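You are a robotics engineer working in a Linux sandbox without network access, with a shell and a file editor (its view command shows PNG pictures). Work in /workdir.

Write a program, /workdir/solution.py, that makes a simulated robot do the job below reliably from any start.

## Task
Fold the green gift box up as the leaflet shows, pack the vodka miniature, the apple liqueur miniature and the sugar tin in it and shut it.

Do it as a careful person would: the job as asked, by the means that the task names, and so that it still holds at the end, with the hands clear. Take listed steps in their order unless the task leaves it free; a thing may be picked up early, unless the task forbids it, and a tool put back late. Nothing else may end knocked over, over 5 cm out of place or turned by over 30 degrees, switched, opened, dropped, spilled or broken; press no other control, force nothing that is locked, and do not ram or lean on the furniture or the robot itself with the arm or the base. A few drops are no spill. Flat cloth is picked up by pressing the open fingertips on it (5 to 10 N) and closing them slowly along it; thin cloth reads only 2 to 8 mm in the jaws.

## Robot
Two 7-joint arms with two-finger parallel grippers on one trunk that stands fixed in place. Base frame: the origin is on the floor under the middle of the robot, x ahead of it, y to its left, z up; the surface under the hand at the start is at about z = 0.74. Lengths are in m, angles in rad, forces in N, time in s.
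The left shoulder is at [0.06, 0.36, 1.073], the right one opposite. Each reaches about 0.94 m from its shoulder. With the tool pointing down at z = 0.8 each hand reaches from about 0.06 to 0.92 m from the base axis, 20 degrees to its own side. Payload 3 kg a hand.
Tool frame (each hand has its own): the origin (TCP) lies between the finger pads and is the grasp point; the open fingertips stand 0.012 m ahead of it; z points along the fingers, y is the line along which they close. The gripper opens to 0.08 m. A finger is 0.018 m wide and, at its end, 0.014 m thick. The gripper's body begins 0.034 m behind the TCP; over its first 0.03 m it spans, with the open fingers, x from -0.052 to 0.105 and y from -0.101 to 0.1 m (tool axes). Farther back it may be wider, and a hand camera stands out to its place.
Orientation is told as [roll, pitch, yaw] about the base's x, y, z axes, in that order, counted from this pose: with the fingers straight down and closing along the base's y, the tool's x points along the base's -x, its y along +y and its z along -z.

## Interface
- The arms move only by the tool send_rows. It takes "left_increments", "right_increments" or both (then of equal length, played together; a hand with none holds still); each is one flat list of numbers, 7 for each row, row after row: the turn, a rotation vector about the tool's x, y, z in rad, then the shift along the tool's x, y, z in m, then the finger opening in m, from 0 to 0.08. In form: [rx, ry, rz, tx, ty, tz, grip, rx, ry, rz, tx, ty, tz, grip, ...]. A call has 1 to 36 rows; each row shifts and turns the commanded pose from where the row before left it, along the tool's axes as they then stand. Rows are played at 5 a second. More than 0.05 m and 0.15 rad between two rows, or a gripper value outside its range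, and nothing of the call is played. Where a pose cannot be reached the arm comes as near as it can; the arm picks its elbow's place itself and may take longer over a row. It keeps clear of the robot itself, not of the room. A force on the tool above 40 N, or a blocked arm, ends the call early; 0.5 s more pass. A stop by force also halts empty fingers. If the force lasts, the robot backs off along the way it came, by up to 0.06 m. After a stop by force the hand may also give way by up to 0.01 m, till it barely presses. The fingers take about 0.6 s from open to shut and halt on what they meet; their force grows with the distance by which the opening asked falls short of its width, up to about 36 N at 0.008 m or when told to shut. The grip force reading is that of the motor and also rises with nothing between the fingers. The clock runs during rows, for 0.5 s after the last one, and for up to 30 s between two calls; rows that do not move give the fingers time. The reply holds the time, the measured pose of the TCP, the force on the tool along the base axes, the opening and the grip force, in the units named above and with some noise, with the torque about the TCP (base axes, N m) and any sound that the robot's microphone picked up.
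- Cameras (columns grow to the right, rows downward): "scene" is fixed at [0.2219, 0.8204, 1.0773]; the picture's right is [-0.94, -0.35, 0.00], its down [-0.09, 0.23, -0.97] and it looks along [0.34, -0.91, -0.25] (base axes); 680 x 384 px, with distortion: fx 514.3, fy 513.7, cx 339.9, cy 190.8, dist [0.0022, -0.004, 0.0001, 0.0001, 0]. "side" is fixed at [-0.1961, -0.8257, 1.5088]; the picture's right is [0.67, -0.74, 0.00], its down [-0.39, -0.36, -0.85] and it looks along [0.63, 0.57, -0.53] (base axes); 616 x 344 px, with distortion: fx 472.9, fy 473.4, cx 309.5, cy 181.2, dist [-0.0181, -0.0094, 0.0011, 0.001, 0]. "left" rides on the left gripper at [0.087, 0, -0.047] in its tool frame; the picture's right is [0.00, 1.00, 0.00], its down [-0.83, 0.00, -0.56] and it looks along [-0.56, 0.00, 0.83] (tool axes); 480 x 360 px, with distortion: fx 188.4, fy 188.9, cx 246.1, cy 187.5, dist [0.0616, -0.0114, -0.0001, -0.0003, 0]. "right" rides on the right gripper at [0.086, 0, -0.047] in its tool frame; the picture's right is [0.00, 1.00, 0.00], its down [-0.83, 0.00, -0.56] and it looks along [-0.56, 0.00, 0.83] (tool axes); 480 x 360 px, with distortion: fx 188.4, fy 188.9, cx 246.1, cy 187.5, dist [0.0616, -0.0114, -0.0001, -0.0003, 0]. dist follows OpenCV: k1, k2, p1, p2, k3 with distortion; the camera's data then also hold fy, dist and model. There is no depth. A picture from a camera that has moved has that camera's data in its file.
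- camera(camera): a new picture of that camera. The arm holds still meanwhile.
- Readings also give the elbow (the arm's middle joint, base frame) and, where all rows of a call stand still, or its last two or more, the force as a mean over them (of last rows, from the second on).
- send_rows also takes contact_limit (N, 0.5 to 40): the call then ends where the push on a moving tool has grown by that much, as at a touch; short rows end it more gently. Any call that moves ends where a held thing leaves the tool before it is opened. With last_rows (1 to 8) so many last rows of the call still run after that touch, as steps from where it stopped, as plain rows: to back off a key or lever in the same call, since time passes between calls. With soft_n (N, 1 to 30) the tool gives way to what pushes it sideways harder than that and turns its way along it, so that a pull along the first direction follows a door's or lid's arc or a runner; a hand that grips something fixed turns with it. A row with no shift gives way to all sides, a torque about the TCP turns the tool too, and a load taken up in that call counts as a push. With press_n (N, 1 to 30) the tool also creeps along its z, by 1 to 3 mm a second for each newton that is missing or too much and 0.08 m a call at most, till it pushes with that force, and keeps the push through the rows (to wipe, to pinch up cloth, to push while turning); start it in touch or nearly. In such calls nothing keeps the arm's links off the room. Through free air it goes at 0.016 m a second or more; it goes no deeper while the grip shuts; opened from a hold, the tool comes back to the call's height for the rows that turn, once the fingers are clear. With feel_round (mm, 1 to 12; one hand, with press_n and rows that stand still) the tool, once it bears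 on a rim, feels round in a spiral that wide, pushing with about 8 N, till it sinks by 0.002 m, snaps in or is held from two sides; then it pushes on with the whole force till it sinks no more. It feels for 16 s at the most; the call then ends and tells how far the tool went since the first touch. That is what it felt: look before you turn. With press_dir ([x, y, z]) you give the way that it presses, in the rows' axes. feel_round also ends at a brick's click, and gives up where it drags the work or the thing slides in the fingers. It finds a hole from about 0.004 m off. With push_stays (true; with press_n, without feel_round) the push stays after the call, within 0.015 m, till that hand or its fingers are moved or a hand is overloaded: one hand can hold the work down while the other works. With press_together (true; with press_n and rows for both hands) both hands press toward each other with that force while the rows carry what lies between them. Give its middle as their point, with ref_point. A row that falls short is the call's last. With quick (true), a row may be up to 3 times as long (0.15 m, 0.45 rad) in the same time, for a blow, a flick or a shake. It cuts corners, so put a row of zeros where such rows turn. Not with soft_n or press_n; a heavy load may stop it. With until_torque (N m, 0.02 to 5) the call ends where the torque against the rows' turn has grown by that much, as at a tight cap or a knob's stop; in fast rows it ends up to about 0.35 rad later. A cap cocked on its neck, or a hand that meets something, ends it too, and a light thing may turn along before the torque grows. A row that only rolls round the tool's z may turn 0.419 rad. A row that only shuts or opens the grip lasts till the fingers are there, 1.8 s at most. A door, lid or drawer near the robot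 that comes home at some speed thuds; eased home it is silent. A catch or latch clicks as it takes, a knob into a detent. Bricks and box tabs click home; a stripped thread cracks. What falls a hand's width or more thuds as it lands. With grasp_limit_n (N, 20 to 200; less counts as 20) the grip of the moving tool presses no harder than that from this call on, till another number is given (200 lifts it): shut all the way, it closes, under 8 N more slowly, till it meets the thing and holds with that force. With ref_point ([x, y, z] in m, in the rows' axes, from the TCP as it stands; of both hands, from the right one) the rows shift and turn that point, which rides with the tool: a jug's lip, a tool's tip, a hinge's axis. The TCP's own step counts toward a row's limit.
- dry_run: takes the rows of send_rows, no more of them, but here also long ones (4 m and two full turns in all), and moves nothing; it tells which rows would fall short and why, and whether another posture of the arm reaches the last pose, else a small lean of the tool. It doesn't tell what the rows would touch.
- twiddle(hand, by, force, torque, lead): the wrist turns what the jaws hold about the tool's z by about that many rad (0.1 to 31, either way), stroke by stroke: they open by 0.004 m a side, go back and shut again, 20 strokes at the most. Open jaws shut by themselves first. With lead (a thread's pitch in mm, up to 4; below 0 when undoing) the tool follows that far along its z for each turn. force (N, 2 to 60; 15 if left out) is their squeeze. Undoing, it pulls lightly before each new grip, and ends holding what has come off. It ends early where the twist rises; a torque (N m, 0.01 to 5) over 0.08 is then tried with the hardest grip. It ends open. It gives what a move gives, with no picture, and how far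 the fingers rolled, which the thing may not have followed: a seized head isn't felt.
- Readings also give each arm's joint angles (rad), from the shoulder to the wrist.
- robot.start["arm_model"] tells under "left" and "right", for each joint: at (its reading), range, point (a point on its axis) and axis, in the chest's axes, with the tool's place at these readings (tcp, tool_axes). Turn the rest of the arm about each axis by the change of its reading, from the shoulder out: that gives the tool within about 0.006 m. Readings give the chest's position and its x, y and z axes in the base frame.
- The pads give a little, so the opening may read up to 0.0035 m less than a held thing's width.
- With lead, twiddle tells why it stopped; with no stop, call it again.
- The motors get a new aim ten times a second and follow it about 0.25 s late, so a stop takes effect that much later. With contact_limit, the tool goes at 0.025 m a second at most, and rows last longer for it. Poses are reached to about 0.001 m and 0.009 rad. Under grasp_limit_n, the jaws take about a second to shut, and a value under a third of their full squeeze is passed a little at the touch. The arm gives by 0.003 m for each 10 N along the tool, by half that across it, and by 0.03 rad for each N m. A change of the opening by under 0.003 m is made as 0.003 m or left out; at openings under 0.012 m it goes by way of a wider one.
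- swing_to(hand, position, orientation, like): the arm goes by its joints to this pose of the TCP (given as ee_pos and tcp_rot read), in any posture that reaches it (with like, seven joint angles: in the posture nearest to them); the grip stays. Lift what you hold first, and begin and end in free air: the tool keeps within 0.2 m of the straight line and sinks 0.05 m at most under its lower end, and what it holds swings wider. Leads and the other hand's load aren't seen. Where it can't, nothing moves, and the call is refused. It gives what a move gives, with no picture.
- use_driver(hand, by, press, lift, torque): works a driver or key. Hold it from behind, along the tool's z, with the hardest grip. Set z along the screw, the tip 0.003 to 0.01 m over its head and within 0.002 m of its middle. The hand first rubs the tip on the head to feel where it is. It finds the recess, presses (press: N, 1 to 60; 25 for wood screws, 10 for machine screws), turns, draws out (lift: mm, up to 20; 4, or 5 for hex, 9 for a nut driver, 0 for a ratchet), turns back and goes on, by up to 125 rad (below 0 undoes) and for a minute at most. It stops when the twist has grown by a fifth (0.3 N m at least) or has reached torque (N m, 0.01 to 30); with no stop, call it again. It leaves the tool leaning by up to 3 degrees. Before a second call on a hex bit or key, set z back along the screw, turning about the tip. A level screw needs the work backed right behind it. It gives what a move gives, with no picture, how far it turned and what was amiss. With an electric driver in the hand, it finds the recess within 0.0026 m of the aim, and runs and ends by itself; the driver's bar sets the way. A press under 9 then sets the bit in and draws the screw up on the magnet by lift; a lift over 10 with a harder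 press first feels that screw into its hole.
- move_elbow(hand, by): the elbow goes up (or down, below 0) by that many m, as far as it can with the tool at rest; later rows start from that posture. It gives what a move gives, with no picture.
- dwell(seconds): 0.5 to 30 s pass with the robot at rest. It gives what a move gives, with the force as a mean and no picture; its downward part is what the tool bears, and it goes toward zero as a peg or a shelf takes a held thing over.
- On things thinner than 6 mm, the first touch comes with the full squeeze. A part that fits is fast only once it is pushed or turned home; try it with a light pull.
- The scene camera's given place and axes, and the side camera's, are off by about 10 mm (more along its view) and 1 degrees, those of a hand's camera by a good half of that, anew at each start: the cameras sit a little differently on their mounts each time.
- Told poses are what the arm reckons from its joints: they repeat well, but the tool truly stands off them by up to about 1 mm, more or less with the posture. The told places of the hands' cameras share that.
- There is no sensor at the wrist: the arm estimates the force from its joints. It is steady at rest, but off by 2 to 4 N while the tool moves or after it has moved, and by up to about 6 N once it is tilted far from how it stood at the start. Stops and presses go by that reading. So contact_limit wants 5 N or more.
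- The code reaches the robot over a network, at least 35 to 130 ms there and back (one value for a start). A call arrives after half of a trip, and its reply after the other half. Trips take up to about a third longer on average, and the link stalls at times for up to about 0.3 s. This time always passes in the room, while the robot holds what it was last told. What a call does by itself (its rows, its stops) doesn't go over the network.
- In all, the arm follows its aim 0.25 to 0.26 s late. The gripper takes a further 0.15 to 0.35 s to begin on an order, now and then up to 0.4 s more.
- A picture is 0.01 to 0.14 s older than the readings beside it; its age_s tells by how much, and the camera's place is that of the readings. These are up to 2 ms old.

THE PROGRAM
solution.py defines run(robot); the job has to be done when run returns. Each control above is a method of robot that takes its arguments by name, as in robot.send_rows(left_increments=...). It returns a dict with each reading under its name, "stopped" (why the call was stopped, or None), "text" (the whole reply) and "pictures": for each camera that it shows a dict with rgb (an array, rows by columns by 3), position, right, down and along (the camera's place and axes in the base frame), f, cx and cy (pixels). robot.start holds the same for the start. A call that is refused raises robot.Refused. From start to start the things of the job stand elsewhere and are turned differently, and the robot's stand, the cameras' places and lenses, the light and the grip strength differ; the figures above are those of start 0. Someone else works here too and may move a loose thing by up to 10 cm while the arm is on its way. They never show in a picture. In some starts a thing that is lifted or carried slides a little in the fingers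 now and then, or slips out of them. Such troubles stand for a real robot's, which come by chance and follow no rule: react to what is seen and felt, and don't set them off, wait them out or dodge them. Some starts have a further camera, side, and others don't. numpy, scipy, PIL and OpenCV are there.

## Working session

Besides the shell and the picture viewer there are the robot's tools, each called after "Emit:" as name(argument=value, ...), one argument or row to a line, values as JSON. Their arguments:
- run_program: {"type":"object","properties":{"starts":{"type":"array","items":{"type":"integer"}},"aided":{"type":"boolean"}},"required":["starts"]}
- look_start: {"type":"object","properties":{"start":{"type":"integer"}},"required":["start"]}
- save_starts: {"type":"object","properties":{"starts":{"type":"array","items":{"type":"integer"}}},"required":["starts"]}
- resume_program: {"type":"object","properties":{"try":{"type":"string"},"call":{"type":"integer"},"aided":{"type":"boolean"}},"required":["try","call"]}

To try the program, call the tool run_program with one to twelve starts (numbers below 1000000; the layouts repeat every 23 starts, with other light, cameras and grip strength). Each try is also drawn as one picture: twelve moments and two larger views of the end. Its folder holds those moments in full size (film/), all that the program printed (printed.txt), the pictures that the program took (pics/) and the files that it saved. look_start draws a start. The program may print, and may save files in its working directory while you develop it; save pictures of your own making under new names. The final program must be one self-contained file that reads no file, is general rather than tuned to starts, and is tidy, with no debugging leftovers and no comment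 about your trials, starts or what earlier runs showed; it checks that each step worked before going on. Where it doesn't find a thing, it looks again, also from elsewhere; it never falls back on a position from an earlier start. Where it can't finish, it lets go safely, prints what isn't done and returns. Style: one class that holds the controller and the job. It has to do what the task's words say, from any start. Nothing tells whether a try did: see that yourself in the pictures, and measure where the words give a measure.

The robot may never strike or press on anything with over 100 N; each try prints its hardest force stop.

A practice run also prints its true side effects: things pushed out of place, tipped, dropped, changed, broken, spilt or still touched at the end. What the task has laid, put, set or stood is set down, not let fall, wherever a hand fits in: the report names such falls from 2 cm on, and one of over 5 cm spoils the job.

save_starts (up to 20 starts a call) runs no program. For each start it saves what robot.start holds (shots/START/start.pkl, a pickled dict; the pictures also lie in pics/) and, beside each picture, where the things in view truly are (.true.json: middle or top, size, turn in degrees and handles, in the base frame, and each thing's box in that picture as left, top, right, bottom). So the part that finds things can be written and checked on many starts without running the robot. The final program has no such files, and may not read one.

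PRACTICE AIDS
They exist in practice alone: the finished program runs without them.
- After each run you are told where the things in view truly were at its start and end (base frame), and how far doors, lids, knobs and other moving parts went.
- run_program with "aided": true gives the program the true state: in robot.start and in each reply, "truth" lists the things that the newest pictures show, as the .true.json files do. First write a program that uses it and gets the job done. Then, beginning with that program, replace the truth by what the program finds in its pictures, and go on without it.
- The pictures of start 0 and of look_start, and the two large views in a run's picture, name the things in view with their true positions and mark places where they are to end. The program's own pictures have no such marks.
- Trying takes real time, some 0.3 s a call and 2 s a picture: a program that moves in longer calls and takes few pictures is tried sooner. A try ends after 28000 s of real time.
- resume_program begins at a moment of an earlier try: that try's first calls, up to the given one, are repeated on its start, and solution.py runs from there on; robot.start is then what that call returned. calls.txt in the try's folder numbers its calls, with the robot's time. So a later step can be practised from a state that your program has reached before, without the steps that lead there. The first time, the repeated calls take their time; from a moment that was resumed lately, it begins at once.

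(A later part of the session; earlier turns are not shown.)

```bash
cd /workdir && ls && cat st.sh && wc -l dev/*.py && cat dev/main.py
```

```text
__pycache__
dev
mk.sh
pics
runs
shots
solution.py
st.sh
start0
v
#!/bin/bash
# usage: [UNTIL=n] [TRUST=1] [FAILS=n] ./st.sh [run step_done]   (practice build);  ./st.sh final  (clean build)
cd /workdir
if [ "$1" = final ]; then cat dev/vis.py dev/main.py > solution.py; exit; fi
python3 - "$@" <<'PY'
import sys, glob, base64, pickle, os
res = 'None'
if len(sys.argv) > 2:
    f = glob.glob(f'runs/{sys.argv[1]}/**/after_{sys.argv[2]}.pkl', recursive=True)[0]
    raw = open(f, 'rb').read(); res = repr(base64.b64encode(raw).decode()); print('resume', f.split('/')[1], 'call', pickle.loads(raw)['n'])
src = open('dev/vis.py').read() + open('dev/main.py').read().split('\n\ndef run(robot):')[0]
g = os.environ.get
open('solution.py', 'w').write(src + open('dev/wrap.py').read() + f"\nRESUME = {res}\nUNTIL = {g('UNTIL')}\nTRUST = {g('TRUST', 0)}\nFAILS = {g('FAILS', 99)}\n")
PY
    56 dev/data.py
    41 dev/dry.py
    31 dev/e1.py
    18 dev/e10.py
    23 dev/e11.py
    39 dev/e12.py
    17 dev/e13.py
    34 dev/e14.py
    14 dev/e15.py
    15 dev/e16.py
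    14 dev/e17.py
    19 dev/e18.py
    14 dev/e19.py
    20 dev/e2.py
    17 dev/e20.py
    22 dev/e3.py
    30 dev/e4.py
    28 dev/e5.py
    26 dev/e6.py
    23 dev/e7.py
    16 dev/e8.py
    18 dev/e9.py
    10 dev/ed.py
    60 dev/fake.py
   131 dev/geo.py
    11 dev/lay.py
   132 dev/lib0.py
   681 dev/main.py
   404 dev/main_v1.py
   580 dev/main_v2.py
   581 dev/main_v3.py
    25 dev/p1.py
    37 dev/p2.py
    17 dev/rect_hand.py
    27 dev/rooms.py
    26 dev/tools.py
    16 dev/top.py
   561 dev/vis.py
    77 dev/wrap.py
    67 dev/wrap_v3.py
    41 dev/x1.py
    18 dev/x2.py
    21 dev/x3.py
    19 dev/x4.py
  4077 total


# ---------------------------------------------------------------------- hand poses in the box's frame

def watching(side):
    return pose((side * 225, -10, 170), outward(side, 18))


def corner(side, x, y, z):
    """The shut fingers, leaning outward, with the inner edge of their tips at this place."""
    return pose((side * x, y, z), outward(side, 25), (-9, 0, 12))


def front_grip(side, x, z=51.5):
    return pose((side * x, -61.6, z), outward(side))


def front_edge(side, x, angle, radius, below):
    """Open jaws with the back of one fingertip this far below the front wall's middle plane."""
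    c, s = polar(angle)
    return pose((side * x, -61.6 - radius * c - below * s, 1.5 + radius * s - below * c), outward(side), (0, -side * 52, 12))


def ear_grip(wall, ear, lean, out=0.0):
    grip = pose((-100, 97.6, 43.5), rx(-lean) @ ALONG, (0, 0, out))
    return hinge((0, 61.6, 1.5), rx(wall)) @ hinge((-100, 0, 1.5), ry(ear - 90)) @ grip


def on_inner_wall(wall, top, along):
    """A point on the outside of the inner wall, with the outer wall and both top creases at these angles."""
    inner = polar(wall + 2 * top)
    return (103.4, 1.5) + 62.9 * polar(wall) + 6.8 * polar(wall + top) + along * inner + 1.5 * np.array([inner[1], -inner[0]])


def tuck_grip(side, back, angle=0.0, out=0.0):
    return panel_poses({'back': back, 'tuck': angle})['tuck'] @ pose((side * 30, 286 + out, 1.5), rx(-90) @ outward(side))


KEPT = 0.6  # the share of a fold that a crease keeps once it has been held for some seconds
LOOKOUTS = ((420, 230, 380, 14), (470, 190, 340, 0), (560, 320, 340, 20), (440, 420, 340, 25))


class Trouble(Exception):
    pass


class GiftBox:
    def __init__(self, robot):
        self.robot = robot
        self.state = dict(robot.start)
        self.aim = {h: self.measured(h) for h in HANDS}
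        self.jaws = {h: 80.0 for h in HANDS}
        self.holding = {}
        self.clicks = 0
        self.shape, self.loose = {}, []
        self.table = self.leaflet = None
        self.whites, self.gifts = {}, {}

    @property
    def box(self):
        return on_table(*(self.shape[k] for k in PLACE))

    # ------------------------------------------------------------------ control

    def call(self, control, **args):
        try:
            reply = getattr(self.robot, control)(**args)
        except self.robot.Refused as refusal:
            raise Trouble(str(refusal))
        self.state.update(reply)
        self.clicks += reply.get('text', '').count('click')
        return reply

    def measured(self, hand):
        axes = Rotation.from_euler('xyz', self.state[hand + '_tcp_rot']).as_matrix() @ DOWN
        return pose(np.array(self.state[hand + '_ee_pos']) * 1e3, axes)

    def width(self, hand):
        return self.state[hand + '_grip_width'] * 1e3

    def local(self, hand):
        return inverse(self.box) @ self.aim[hand]

    def play(self, ways, jaws=None, speed=200.0):
        """Takes the hands through their poses (base frame) together, easing in and out."""
        count = max(len(way) for way in ways.values())
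        ways = {h: [self.aim[h]] + list(way) + [way[-1]] * (count - len(way)) for h, way in ways.items()}
        widths = {h: np.broadcast_to((jaws or {}).get(h, self.jaws[h]), count) for h in ways}
        length = [max(max(np.linalg.norm(w[i + 1][:3, 3] - w[i][:3, 3]) / 45, np.linalg.norm(twist(w[i], w[i + 1])) / 0.14)
                      for w in ways.values()) for i in range(count)]
        rows = []
        for i in range(count):
            before, after, marks = sum(length[:i]), sum(length[i + 1:]), [0.0]
            while len(marks) == 1 or marks[-1] < length[i] - 1e-9:
                starting = np.sqrt(0.44 * (before + marks[-1])) + 0.16
                ending = max(np.sqrt(0.44 * (length[i] - marks[-1] + after)) - 0.22, 0.06)
                marks.append(marks[-1] + min(speed / 225, 1.0, starting, ending))
            rows += [{h: (blend(w[i], w[i + 1], m / marks[-1]), widths[h][i]) for h, w in ways.items()} for m in marks[1:]]
        while rows:
            rows = rows[self.send(rows[:36]):]

    def send(self, rows):
        """Plays one call's rows and returns how many of them are done."""
        args = {h + '_increments': [] for h in rows[0]}
        for row in rows:
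            for h, (T, width) in row.items():
                step = self.aim[h][:3, :3].T @ (T[:3, 3] - self.aim[h][:3, 3])
                args[h + '_increments'] += [float(v) for v in (*twist(self.aim[h], T), *step / 1e3, width / 1e3)]
                self.aim[h], self.jaws[h] = T, width
        why = self.call('send_rows', **args)['stopped']
        if not why and all(np.linalg.norm(self.measured(h)[:3, 3] - self.aim[h][:3, 3]) < 15 for h in rows[0]):
            return len(rows)
        self.aim = {h: self.measured(h) for h in HANDS}
        brushed = re.search(r'row (\d+) \((\w+) hand\).*left the tool', why or '')
        if not brushed or brushed[2] in self.holding:
            raise Trouble(why or 'a pose was out of reach')
        return max(int(brushed[1]) - 1, 1)

    def move(self, hand, *way, jaws=None, speed=200.0):
        """Takes one hand through poses given in the box's frame."""
        self.play({hand: [self.box @ T for T in way] or [self.aim[hand]]}, {} if jaws is None else {hand: jaws}, speed)

    def swing(self, hand, T):
        """Goes to a pose in free air, and turns the elbow away from the other arm on the way."""
        rpy = Rotation.from_matrix(T[:3, :3] @ DOWN).as_euler('xyz').tolist()
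        like = [-0.8, 0.7 * K, 1.15, 2.3, -0.85 * K, 0.65, 0.9 + (rpy[2] if hand == 'left' else -rpy[2])]
        why = self.call('swing_to', hand=hand, position=(T[:3, 3] / 1e3).tolist(), orientation=rpy, like=like)['stopped']
        self.aim[hand] = self.measured(hand) if why else T
        if why:
            raise Trouble(why)

    def fly(self, hand, T):
        """Rises above everything on the table and swings to a pose up there."""
        if self.aim[hand][2, 3] < TABLE + 260:
            self.play({hand: [raised(self.aim[hand], TABLE + 330)]})
        self.swing(hand, raised(T, TABLE + 330))

    def come_in(self, side, T, jaws=None):
        """Steps aside from the box, turns the hand there and comes back from that side to a pose in free air."""
        hand, here, aside = hand_of(side), self.local(hand_of(side)), (side * 290, np.clip(T[1, 3], -10, 80))
        self.move(hand, raised(here, 150), pose((side * 290, np.clip(here[1, 3], -10, 80), max(here[2, 3], 170)), here[:3, :3]))
        self.swing(hand, self.box @ pose((*aside, max(T[2, 3], 170)), T[:3, :3]))
        self.move(hand, raised(T, 150), T, jaws=jaws)

    def pinch(self, hand, name, thickness=3.0):
        self.move(hand, jaws=0)
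        self.holding[hand] = name
        if abs(self.width(hand) - thickness) > 1.5 + thickness / 10:
            raise Trouble(f'the {name} is not between the fingers')

    def let_go(self, hand, width=30.0, rise=0.0):
        self.holding.pop(hand, None)
        self.play({hand: [self.aim[hand]]}, {hand: width})
        if rise:
            self.play({hand: [shift(z=rise) @ self.aim[hand]]})

    def wait(self, seconds):
        self.call('dwell', seconds=float(seconds))

    def back_off(self):
        """Lets go of everything and draws both hands out of the work."""
        self.aim = {h: self.measured(h) for h in HANDS}
        for hand in HANDS[::-1]:
            if self.width(hand) > self.jaws[hand] + 1 or hand in self.holding:
                self.let_go(hand, min(self.width(hand) + 20, 80))
            if self.aim[hand][2, 3] < TABLE + 260:
                out = self.aim[hand] @ shift(z=-70)
                self.play({hand: [out, raised(out, TABLE + 170)]}, speed=120)

    # ------------------------------------------------------------------ looking

    def views(self, *hands):
        pictures = {h: self.call('camera', camera=h)['pictures'][h] for h in hands or HANDS}
        return [make_view(h, picture, {g: (self.measured(g), self.width(g)) for g in HANDS}) for h, picture in pictures.items()]

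    def overview(self, x, y, z, lean):
        for side in sorted(SIDES, key=lambda side: -side * self.aim[hand_of(side)][1, 3]):
            self.fly(hand_of(side), pose((x, -side * y, TABLE + z), ry(lean) @ DOWN))
        if min(self.jaws.values()) < 80:
            self.play({h: [self.aim[h]] for h in HANDS}, dict.fromkeys(HANDS, 80))
        return self.views()

    def look(self, *changed, views=None):
        """Brings the box's place and creases up to date. Returns how far the box has moved."""
        self.loose += [name for name in changed if name not in self.loose]
        result, before = track(views or self.views(), self.shape, self.loose, changed), self.box
        if result.share < 0.4:
            raise Trouble('the box is not clearly seen')
        self.shape = result.shape
        return np.linalg.norm(self.box[:3, 3] - before[:3, 3]) + 100 * np.linalg.norm(twist(before, self.box))

    def angle(self, name):
        return self.shape.get(name, 0.0)

    def hover(self, poses, jaws=None):
        """Brings the hands to poses near the box, and follows it if it is no longer where it was."""
        for _ in range(3):
            self.play({h: [self.box @ T] for h, T in poses.items()}, jaws)
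            if self.look() < 12:
                return
        raise Trouble('the box does not stay in its place')

    def watch(self, *changed):
        for side in SIDES:
            if hand_of(side) not in self.holding:
                self.come_in(side, watching(side), jaws=80)
        self.look(*changed)

    def spot(self, name, views, z=0.0):
        found = find_gift(GIFTS[name], views, self.shape, self.table, self.whites, z)
        if found is not None:
            self.gifts[name] = found
        return found is not None

    def seek(self, name):
        if not any(self.spot(name, self.overview(*lookout)) for lookout in LOOKOUTS):
            raise Trouble(f'the {name} is nowhere to be seen')

    def survey(self):
        """Finds everything on the table, and calibrates both hand cameras on the flat blank."""
        views = self.overview(*LOOKOUTS[0]) + self.overview(*LOOKOUTS[1])
        shape = search_box(views, {})
        hub = (placed(shape)[0] @ HUB)[:3, 3]
        for x, y, z, yaw, lean in ((-70, 150, 150, 0, 0), (0, 190, 130, 90, 15), (0, 110, 70, 90, 0)):
            self.play({hand_of(side): [pose(hub + (x, -side * y, z), rz(side * yaw) @ ry(-lean) @ DOWN)] for side in SIDES})
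            views += self.views()
        mounts = {key: 6 if i < 3 else 0.7 for keys in MOUNTS.values() for i, key in enumerate(keys)}
        self.shape, share, _ = fit(views, shape, dict(x=30, y=30, yaw=5, **mounts), (16, 12, 8, 5, 3, 2, 2))
        if share < 0.65:
            raise Trouble('the blank is not clearly seen')
        self.table = find_table(views[:2], self.shape)
        self.whites = {view['name']: table_colour(view, self.shape, self.table) for view in views[:2]}
        self.leaflet = find_leaflet(views[:4], self.shape, self.whites)
        for name in GIFTS:
            if not self.spot(name, views[:4]):
                self.seek(name)

    # ------------------------------------------------------------------ laying the blank out

    def hub(self):
        return np.array([*(self.box @ HUB)[:2, 3], self.shape['yaw']])

    def drag_to(self, goal):
        """Slides and turns the flat blank under one fingertip corner of each hand."""
        def fingers(place, z):
            return {hand_of(side): on_table(*place) @ pose((side * 100, 0, z), outward(side, 4) @ rx(4), (9, 14, 12)) for side in SIDES}

        for _ in range(12):
            start = self.hub()
            to_go = np.r_[goal[:2] - start[:2], wrap(goal[2] - start[2])]
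            if np.linalg.norm(to_go[:2]) < 7 and abs(to_go[2]) < 2.5:
                return
            stroke = to_go / max(np.ceil(abs(to_go[2]) / 36), 1)
            first = np.r_[start[:2], -90 - stroke[2] / 2]
            for hand, T in fingers(first, 90).items():
                if self.aim[hand][2, 3] > TABLE + 150:
                    self.fly(hand, T)
            self.play({h: [shift(z=60) @ T, T] for h, T in fingers(first, 8).items()}, dict.fromkeys(HANDS, 0))
            self.play({h: [T] for h, T in fingers(first, -1).items()}, speed=15)
            self.play({h: [fingers(first + s * stroke, -1)[h] for s in steps(0.2, 1, 0.2)] for h in HANDS}, speed=80)
            self.play({h: [shift(z=20) @ self.aim[h], T] for h, T in fingers((*(first + stroke)[:2], -90), 90).items()})
            self.look()
        raise Trouble('the blank does not follow the fingers')

    def lay_out(self):
        route, in_the_way = plan_route(self.hub(), self.table, self.leaflet, self.gifts)
        swept = np.concatenate([moved(on_table(*place) @ inverse(HUB), at_height(RIM_POINT[::4], 0)) for place in along_route(route)])
        for name in in_the_way:
            self.put_aside(name, swept, 95)
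        if in_the_way:
            self.look(views=self.overview(*LOOKOUTS[0]))
        for place in route[1:]:
            self.drag_to(place)

    # ------------------------------------------------------------------ folding

    def crease(self, name, least, wanted, overbend):
< truncated lines 349-474 >
... corner(side, 235, -5, 70), corner(side, 235, -5, 140), watching(side))
            self.shape.update({wall: 27, hand + ' top': 8})
            self.look(wall, hand + ' top')
        if self.angle(wall) < 18:
            raise Trouble(f'the {wall} did not come up')

    def raise_back(self):
        """Raises the back wall by its left ear, in two grips, and keeps hold of it."""
        def swing_up(start, end, lean):
            self.move('left', ear_grip(start, ear, lean, 50), ear_grip(start, ear, lean), jaws=30)
            self.pinch('left', 'back ear')
            self.move('left', *[ear_grip(a, np.interp(a - start, (0, 25), (ear, 65)), lean) for a in steps(start + 5, end, 6)], speed=90)

        ear, end = self.angle('left back ear'), 89
        self.come_in(-1, ear_grip(self.angle('back'), ear, 35 if self.angle('back') < 18 else 60, 90), jaws=30)
        if self.angle('back') < 18:
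            swing_up(self.angle('back'), 60, 35)
            self.wait(5)
            self.move('left', *[ear_grip(a, np.interp(a, (30, 45), (ear, 65)), 35) for a in steps(55, 28, 5)], speed=90)
            self.let_go('left')
            self.move('left', ear_grip(28, ear, 35, 50))
            self.shape['back'] = 25
            self.look('back')
            if self.angle('back') < 18:
                raise Trouble('the back wall did not come up')
        swing_up(self.angle('back'), end, 60)
        self.leave_front(1)
        self.shape.update({'back': 88, 'left back ear': 65})
        for _ in range(3):
            self.look('back')
            if self.angle('back') > 86.5:
                return
            end += min(89 - self.angle('back'), 10)
            self.move('left', ear_grip(end, 65, 60), speed=40)
        raise Trouble('the back wall does not stand upright')

    def roll_side(self, side):
        """Rolls a side over its ears, squeezes it and rocks it until both tabs have clicked into the floor."""
        def finger(x, z, width, lean, back=0.0):
            return pose((side * x, 0, z), ry(side * lean) @ ALONG, (0, side * (width / 2 + back), 12))

        def push(wall, top):
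            x, z = on_inner_wall(wall, top, 43)
            return finger(max(x, on_inner_wall(wall, top, 61)[0]), z, 44, 12, 14)

        def squeeze(lean):
            return pose((side * 98.5, 0, 37), ry(side * lean) @ ALONG)

        hand = hand_of(side)
        self.come_in(side, finger(245, 42, 44, 12, 14), jaws=44)
        self.move(hand, *[push(*a) for a in ((20, 2), (30, 2), (42, 4), (55, 6), (70, 10), (84, 15), (88, 25), (90, 35), (90, 45))], speed=65)
        tops = steps(50, 80, 5)
        points = [on_inner_wall(90, top, 29 + (top - 45) / 5) for top in tops]
        self.move(hand, *[finger(x, z, 109 - x, np.interp(top, (55, 80), (12, 0))) for top, (x, z) in zip(tops, points)],
                  jaws=[109 - x for x, _ in points], speed=20)
        self.move(hand, shift(x=-side * 4) @ squeeze(-9), jaws=30, speed=60)
        self.clicks = 0
        self.move(hand, jaws=0)
        for lean in (1, -8) * 6:
            if self.clicks < 2:
                self.move(hand, squeeze(lean))
        self.let_go(hand, 40, 100)
        if self.clicks < 2:
            raise Trouble(f'the tabs of the {hand} side did not click home')
        fixed = {hand + ' wall': 90, hand + ' top': 82, hand + ' inner': 98, hand + ' back ear': 90, hand + ' front ear': 90}
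        self.shape.update(fixed)
        self.loose = [name for name in self.loose if name not in fixed]

    def close_right_side(self):
        self.watch('back', 'right wall')
        self.hold_front(1, 70)
        self.look()
        self.raise_back()
        self.roll_side(1)
        self.move('left', *[hinge((-100, 61.6, 0), rz(a)) @ self.local('left') for a in (7, 15)], speed=90)
        self.let_go('left', 20)
        self.move('left', self.local('left') @ shift(z=-90))
        self.shape['left back ear'] = 86

    def close_left_side(self):
        self.watch('left back ear', 'left wall')
        self.hold_front(1, 70)
        self.look()
        self.start_side(-1)
        self.roll_side(-1)
        self.leave_front(1)

    # ------------------------------------------------------------------ packing

    def card(self):
        poses = placed(self.shape)[RIM_PANEL]
        return np.einsum('nij,nj->ni', poses[:, :3, :2], RIM_POINT) + poses[:, :3, 3]

    def best_grip(self, name, leaning):
        """The hand and the grip, in the gift's frame, that keep clear of everything with the least turn; first, by how much they fail to."""
        thing = self.gifts[name]
        others = [moved(T, GIFTS[other].form.solid) for other, T in self.gifts.items() if other != name]
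        obstacles = np.concatenate([self.card(), moved(self.leaflet, TENT), *others])
        hand, options = 'left' if thing[1, 3] > self.shape['y'] else 'right', []
        for upright in GIFTS[name].form.grips:
            for roll, pitch in product((0, -14, 14), (0, -20, 20)) if leaning else [(0, 0)]:
                grip = shift(z=abs(roll) / 2) @ upright @ pose((0, 0, 0), rx(roll) @ ry(pitch))
                way = [shift(z=z) @ thing @ grip for z in (0, 70, 160, 310)]
                fault = max(max(6 - clearance(T, 64, obstacles), strain(hand, T)) for T in way)
                options.append((fault, abs(roll) + abs(pitch) + 10 * way[0][0, 0], hand, grip))
        fault, _, hand, grip = min(options, key=lambda option: option[:2])
        return fault, hand, grip

    def pick(self, name, leaning=False):
        """Takes a gift off the table. Returns the hand and the gift's pose in it."""
        _, hand, grip = self.best_grip(name, leaning)
        idle = 1 if hand == 'left' else -1
        self.fly(hand_of(idle), pose((500, self.shape['y'] - idle * 420, 0), rz(60 * idle) @ DOWN))
        self.fly(hand, self.gifts[name] @ grip)
        for height in (180, 70, 70, 70):
            above = shift(z=height) @ self.gifts[name] @ grip
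            self.play({hand: [raised(above, self.aim[hand][2, 3]), above]}, {hand: 80})
            if not self.spot(name, self.views(hand)):
                raise Trouble(f'the {name} is no longer where it was')
            off = shift(z=height) @ self.gifts[name] @ grip
            distance = np.linalg.norm(off[:3, 3] - above[:3, 3]) + 50 * np.linalg.norm(twist(above, off))
            if distance > 35:
                raise Trouble(f'the {name} is no longer where it was')
            if height < 100 and distance < 8:
                break
        self.play({hand: [shift(z=z) @ self.gifts[name] @ grip for z in (35, 0)]}, {hand: 64}, speed=80)
        self.pinch(hand, name, GIFTS[name].form.width)
        self.play({hand: [shift(z=35) @ self.aim[hand]]})
        return hand, inverse(grip)

    def in_hand(self, hand, held):
        """Where the gift lies in the hand now, since it may have slid or tipped between the pads."""
        name = self.holding[hand]
        found = fit_gift(GIFTS[name], self.views(hand), self.shape, self.whites,
                         lambda x, z, pitch: self.measured(hand) @ pose((x, 0, z), ry(pitch)) @ held, [(0, 0, 0)], (2, 2, 4))
        return held if found is None else inverse(self.measured(hand)) @ found

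    def set_down(self, hand, held, place, axes, lowest):
        """Lowers the gift until it touches down with its middle over a place, lets go and rises."""
        solid = moved(pose((0, 0, 0), axes) @ held, GIFTS[self.holding[hand]].form.solid)
        down = raised(pose(place - (*(axes @ held[:3, 3])[:2], solid[:, 2].min()), axes), lowest)
        above = raised(down, self.aim[hand][2, 3])
        self.play({hand: [above, shift(z=12) @ down]})
        self.play({hand: [down]}, speed=25)
        self.let_go(hand, self.width(hand) + 9)
        self.play({hand: [down @ shift(z=-30), shift(z=70) @ down @ shift(z=-30)]})

    def put_aside(self, name, keep_off, distance):
        """Lays a gift on the nearest free part of the table that is this far from some points."""
        hand, held = self.pick(name, leaning=True)
        thing = self.gifts[name]
        spots = moved(self.table, [(x, y, 0) for x in range(70, 560, 10) for y in range(45, 1200, 10)])
        others = [T[:3, 3] for other, T in self.gifts.items() if other != name]
        reach = np.linalg.norm((spots - SHOULDERS[hand])[:, :2], axis=1)
        faults = [least - cKDTree(np.array(points)[:, :2]).query(spots[:, :2])[0]
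                  for points, least in ((keep_off, distance), (moved(self.leaflet, TENT), 120), (others, 115))]
        fault = np.maximum(np.max(faults + [340 - reach, reach - 680], axis=0), 0)
        spot = spots[np.argmin(20 * fault + np.linalg.norm(spots - thing[:3, 3], axis=1))]
        axes = rz(-yaw_of(self.aim[hand] @ pose((0, 0, 0), DOWN))) @ self.aim[hand][:3, :3]
        self.play({hand: [pose((*spot[:2], self.aim[hand][2, 3]), self.aim[hand][:3, :3])]})
        self.set_down(hand, self.in_hand(hand, held), spot, axes, TABLE + inverse(held)[2, 3])
        if not self.spot(name, self.views(hand)):
            raise Trouble(f'the {name} is not where it was laid')

    def packed(self, name):
        x, y, _ = moved(inverse(self.box) @ self.gifts[name], GIFTS[name].form.solid).T
        return np.abs(x).max() < 102 and np.abs(y).max() < 68

    def pack(self, name):
        self.seek(name)
        self.look()
        if self.packed(name):
            return
        if self.best_grip(name, False)[0] > 0:
            self.put_aside(name, self.card(), 135)
        hand, held = self.pick(name)
        slot, here = GIFTS[name].slot, self.local(hand)
        out = np.sign(here[0, 3]) * 275
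        axes = ry(-12 * slot) @ ALONG
        detour = [pose((out, here[1, 3], here[2, 3]), here[:3, :3]), pose((out, 0, here[2, 3]), here[:3, :3])]
        self.move(hand, *detour, pose((out, -15, here[2, 3]), ALONG), pose((0.7 * out, -15, 105), ALONG), pose((0.5 * out, -15, 108), axes))
        self.look()
        held = self.in_hand(hand, held)
        self.set_down(hand, held, moved(self.box, (50 * slot, 3 * abs(slot), 4)), self.box[:3, :3] @ axes, TABLE + (26 if slot else 36))
        self.move(hand, pose((50 * slot, -15, 150), ALONG), jaws=80)
        if not self.spot(name, self.views(hand), 3) or not self.packed(name):
            raise Trouble(f'the {name} is not seen in the box')

    # ------------------------------------------------------------------ shutting

    def hold_tuck(self, side):
        hand = hand_of(side)
        self.come_in(side, tuck_grip(side, 88, out=75), jaws=50)
        self.move(hand, *[tuck_grip(side, 88, self.angle('tuck'), out) for out in (50, 0)])
        self.pinch(hand, 'tuck flap')

    def overbend_wing(self, side, target):
        def at(angle):
            place = panel_poses({'back': 88, hand + ' wing': angle})[hand + ' wing'] @ shift(side * 128, 192)
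            return pose(place[:3, 3] - place[:3, 2] * (np.abs(place[:3, 2] @ axes[:, :2]) @ (9, 14)), axes, (0, 0, 12))

        hand, axes = hand_of(side), rz(-side * 15) @ ry(side * 60) @ ALONG
        self.come_in(side, shift(x=side * 70, z=40) @ at(-25), jaws=0)
        self.move(hand, shift(x=side * 45) @ at(-25), at(-25))
        self.move(hand, *[at(a) for a in steps(-15, target, 12)], speed=90)
        self.wait(7)
        self.move(hand, *[at(a) for a in steps(140, 65, 18)], shift(x=side * 110, z=60) @ at(65))

    def fold_wing(self, side):
        wing, holder = hand_of(side) + ' wing', hand_of(-side)
        self.watch(wing)
        self.hold_tuck(-side)
        self.crease(wing, 89, 94, partial(self.overbend_wing, side))
        self.let_go(holder, 40, 70)

    def hold_wall(self):
        down = pose((-105, 0, 66), outward(-1, 38), (-3, 0, 12))
        self.move('left', shift(x=-70, z=80) @ down, shift(x=-10, z=15) @ down, shift(z=4) @ down, jaws=70)
        self.move('left', shift(z=-5) @ down, speed=15)

    def overbend_tuck(self, target):
        self.hold_tuck(1)
        self.move('right', *[tuck_grip(1, 88, a) for a in steps(self.angle('tuck'), target, 8)], speed=120)
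        self.wait(7)
        self.move('right', *[tuck_grip(1, 88, a) for a in steps(target - 8, 58, 8)])
        self.let_go('right', 40)
        self.move('right', tuck_grip(1, 88, 58, 50), shift(z=60) @ tuck_grip(1, 88, 30, 50))

    def shut_lid(self):
        """Bends the tuck flap, steers it in behind the front wall with both fingertips, and presses the lid home."""
        def on_tuck(lid, tuck):
            place = moved(panel_poses({'back': 88, 'lid': lid, 'tuck': tuck})['tuck'], (20, 274, 0))
            return pose(place, rx(np.clip(lid + tuck / 2 - 92, -25, 28)) @ outward(1), (0, 20, 12))

        def on_lid(lid, tilt, width):
            return pose(moved(panel_poses({'back': 88, 'lid': lid})['lid'], (20, 212, 0)), rx(tilt) @ outward(1), (0, -width / 2, 12))

        self.watch('lid', 'tuck')
        self.hold_wall()
        self.crease('tuck', 45, 60, self.overbend_tuck)
        self.move('right', shift(z=60) @ on_tuck(0, 50), on_tuck(0, 50), jaws=40)
        self.move('right', *[on_tuck(a, np.interp(a, (0, 12, 22, 28, 35), (50, 72, 98, 108, 112))) for a in steps(5, 71, 6)], speed=70)
        self.move('right', *[on_lid(71, 28 - 4 * i, 40 + 5 * i) for i in range(1, 5)], jaws=[45, 50, 55, 60], speed=50)
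        self.move('right', *[on_lid(a, 12, 60) for a in steps(75, 94.5, 3)], speed=25)
        self.play({'right': [shift(z=120) @ self.aim['right']], 'left': [self.aim['left'] @ shift(z=-90)]})
        self.wait(5)
        self.shape.update({'back': 91, 'lid': 90, 'tuck': 89})
        self.watch('lid', 'tuck')
        if self.angle('back') + self.angle('lid') < 176 or self.angle('tuck') < 70:
            raise Trouble('the lid does not stay shut')

    # ------------------------------------------------------------------ the job

    def steps(self):
        return [('find the things', self.survey), ('lay the blank out', self.lay_out), ('raise the front wall', self.raise_front),
                *[(f'fold the {hand_of(side)} ears in', partial(self.fold_ears, side)) for side in (1, -1)],
                ('raise the back and close the right side', self.close_right_side), ('close the left side', self.close_left_side),
                *[(f'pack the {name}', partial(self.pack, name)) for name in GIFTS],
                *[(f'bend the {hand_of(side)} wing', partial(self.fold_wing, side)) for side in (1, -1)], ('shut the lid', self.shut_lid)]

    def attempt(self, what, step):
        for _ in range(4):
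            try:
                step()
                return True
            except Trouble as trouble:
                print(f'Could not {what}: {trouble}')
                self.back_off()
        return False

    def run(self):
        todo = self.steps()
        while todo and self.attempt(*todo[0]):
            todo.pop(0)
        print('Not done: ' + '; '.join(what for what, _ in todo) if todo else 'The box is folded, packed and shut.')


def run(robot):
    GiftBox(robot).run()
```

```bash
cd /workdir && sed -n 272,405p dev/main.py
```

```text
        for place in route[1:]:
            self.drag_to(place)

    # ------------------------------------------------------------------ folding

    def crease(self, name, least, wanted, overbend):
        """Overbends a crease, further each time, until it stays at `least` degrees or more."""
        target = wanted / KEPT
        for _ in range(4):
            if self.angle(name) >= least:
                return
            overbend(min(target, 166))
            self.shape[name] = wanted
            self.look(name)
            if self.angle(name) > least - 12:
                target += (wanted - self.angle(name)) / KEPT
        if self.angle(name) < least - 3:
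            raise Trouble(f'the {name} does not stay folded')

    def pry_front(self):
        """Pushes the front wall's edge up by friction, with a fingertip of the other hand behind the blank as a stop."""
        def stop(y, z):
            return pose((-side * 130, y, z), rx(-1.6) @ outward(-side), (0, side * 39, 12))

        side = -1 if self.shape['y'] > 70 and self.shape['x'] > 445 else 1
        hand, holder, edge = hand_of(side), hand_of(-side), partial(front_edge, side, -70, below=0.5)
        self.hover({holder: stop(125, 70), hand: shift(x=side * 130, z=70) @ edge(0, 70)}, {holder: 78, hand: 76})
        self.play({holder: [self.box @ stop(125, 8)], hand: [self.box @ shift(z=z) @ edge(0, 70) for z in (40, 4)]})
        self.move(holder, stop(124.5, 2), stop(121.8, 0.6), stop(121.8, -3.5), speed=10)
        self.move(hand, edge(0, 66), edge(0, 58.5), speed=10)
        self.move(hand, *[edge(a, 58.5) for a in steps(3, 62, 4)], speed=20)
        self.wait(4)
        self.move(hand, edge(35, 95))
        self.stand_back()

    def overbend_front(self, target):
        def press(z):
            return pose((-50, 140, z), outward(-1, 4) @ rx(-3), (9, -54, 12))

        def behind(angle):
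            if angle >= 90:
                return shift(y=1.6) @ front_edge(1, 40, angle, 50, 1.5)
            return shift(y=1.6, z=-np.interp(angle, (40, 90), (11, 12.7))) @ front_edge(1, 40, angle, 62.7, 1.5)

        ready = front_edge(1, 40, 0, 70, -4.5)
        self.play({'left': [self.box @ press(z) for z in (90, 8)], 'right': [self.box @ shift(z=z) @ ready for z in (100, 10)]}, {'left': 80, 'right': 76})
        self.move('left', press(-4), speed=15)
        self.move('right', ready, *[behind(a) for a in steps(15, target + 4, 7)], speed=60)
        self.wait(10)
        self.move('right', *[behind(a) for a in steps(target - 5, 70, 12)], speed=120)
        self.stand_back()

    def stand_back(self):
        self.play({hand_of(side): [raised(self.aim[hand_of(side)], TABLE + 110), self.box @ watching(side)] for side in SIDES})

    def raise_front(self):
        self.watch('front')
        if self.angle('front') < 12:
            self.pry_front()
            self.look('front')
            if self.angle('front') < 12:
                raise Trouble('the front wall did not come up')
        self.crease('front', 87, 90, self.overbend_front)

    def hold_front(self, side, x=25.0):
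        hand = hand_of(side)
        self.move(hand, front_grip(side, 225, 160))
        self.hover({hand: front_grip(side, x, 125)}, {hand: 40})
        self.move(hand, front_grip(side, x))
        self.pinch(hand, 'front wall')

    def leave_front(self, side):
        self.let_go(hand_of(side))
        self.move(hand_of(side), shift(z=80) @ self.local(hand_of(side)), front_grip(side, 225, 160), watching(side), jaws=[30, 80, 80])

    def get_under(self, side, edge, y, lift):
        """Tips the blank up by its front wall and puts the other hand's fingertips under a panel's edge."""
        hand, holder = hand_of(side), hand_of(-side)
        rest = self.local(holder)
        self.play({hand: [self.box @ corner(side, edge + 25, y, 110)], holder: [self.box @ shift(z=lift) @ rest]}, {hand: 0})
        self.move(hand, corner(side, edge + 12, y, 22), corner(side, edge - 8.5, y, 22), speed=120)
        self.move(holder, rest, speed=80)

    def overbend_back_ear(self, side, target):
        def at(angle):
            x, z = (100, 1.5) + 46 * polar(angle - 2)
            return corner(side, x, 88, z)

        hand, start = hand_of(side), self.angle(hand_of(side) + ' back ear')
        if start < 50:
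            self.get_under(side, 157.5, 88, 80)
        else:
            self.move(hand, corner(side, 170, 88, 100), corner(side, 170, 88, 25), jaws=0)
        self.move(hand, *[at(a) for a in steps(30, target, 12)], speed=90)
        self.wait(7)
        self.move(hand, *[at(a) for a in steps(135, 65, 18)], corner(side, 140, 88, 100), watching(side))

    def overbend_front_ear(self, side, target):
        def at(angle, z=42.0):
            c, s = polar(angle)
            x, y = (100, -62.3) + np.interp(angle, (90, 140), (34, 46)) * polar(angle) + (1.5 + 14 * abs(c)) * np.array([s, -c])
            return corner(side, x, y, z)

        hand = hand_of(side)
        self.move(hand, at(-50, 100), at(-50), jaws=0)
        self.move(hand, *[at(a) for a in steps(-40, target, 12)], speed=90)
        self.wait(7)
        self.move(hand, *[at(a) for a in steps(135, 65, 18)], at(65, 100), watching(side))

    def fold_ears(self, side):
        hand = hand_of(side)
        self.watch(hand + ' back ear', hand + ' front ear')
        self.hold_front(-side)
        self.look()
        self.crease(hand + ' back ear', 82, 88, partial(self.overbend_back_ear, side))
        self.crease(hand + ' front ear', 82, 88, partial(self.overbend_front_ear, side))
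        if side > 0:
            self.start_side(side)
        self.leave_front(-side)

    def start_side(self, side):
        """Bends a side far enough for a finger to get behind it."""
        def at(angle):
            x, z = (103.4, 1.5) + 112 * polar(angle)
            return corner(side, x, -5, z)

        hand, wall = hand_of(side), hand_of(side) + ' wall'
        if self.angle(wall) < 18:
            self.get_under(side, 234, -5, 58)
            self.move(hand, *[at(a) for a in steps(16, 64, 8)], speed=90)
            self.wait(3)
            self.move(hand, *[at(a) for a in steps(56, 32, 8)], corner(side, 235, -5, 70), corner(side, 235, -5, 140), watching(side))
            self.shape.update({wall: 27, hand + ' top': 8})
            self.look(wall, hand + ' top')
```

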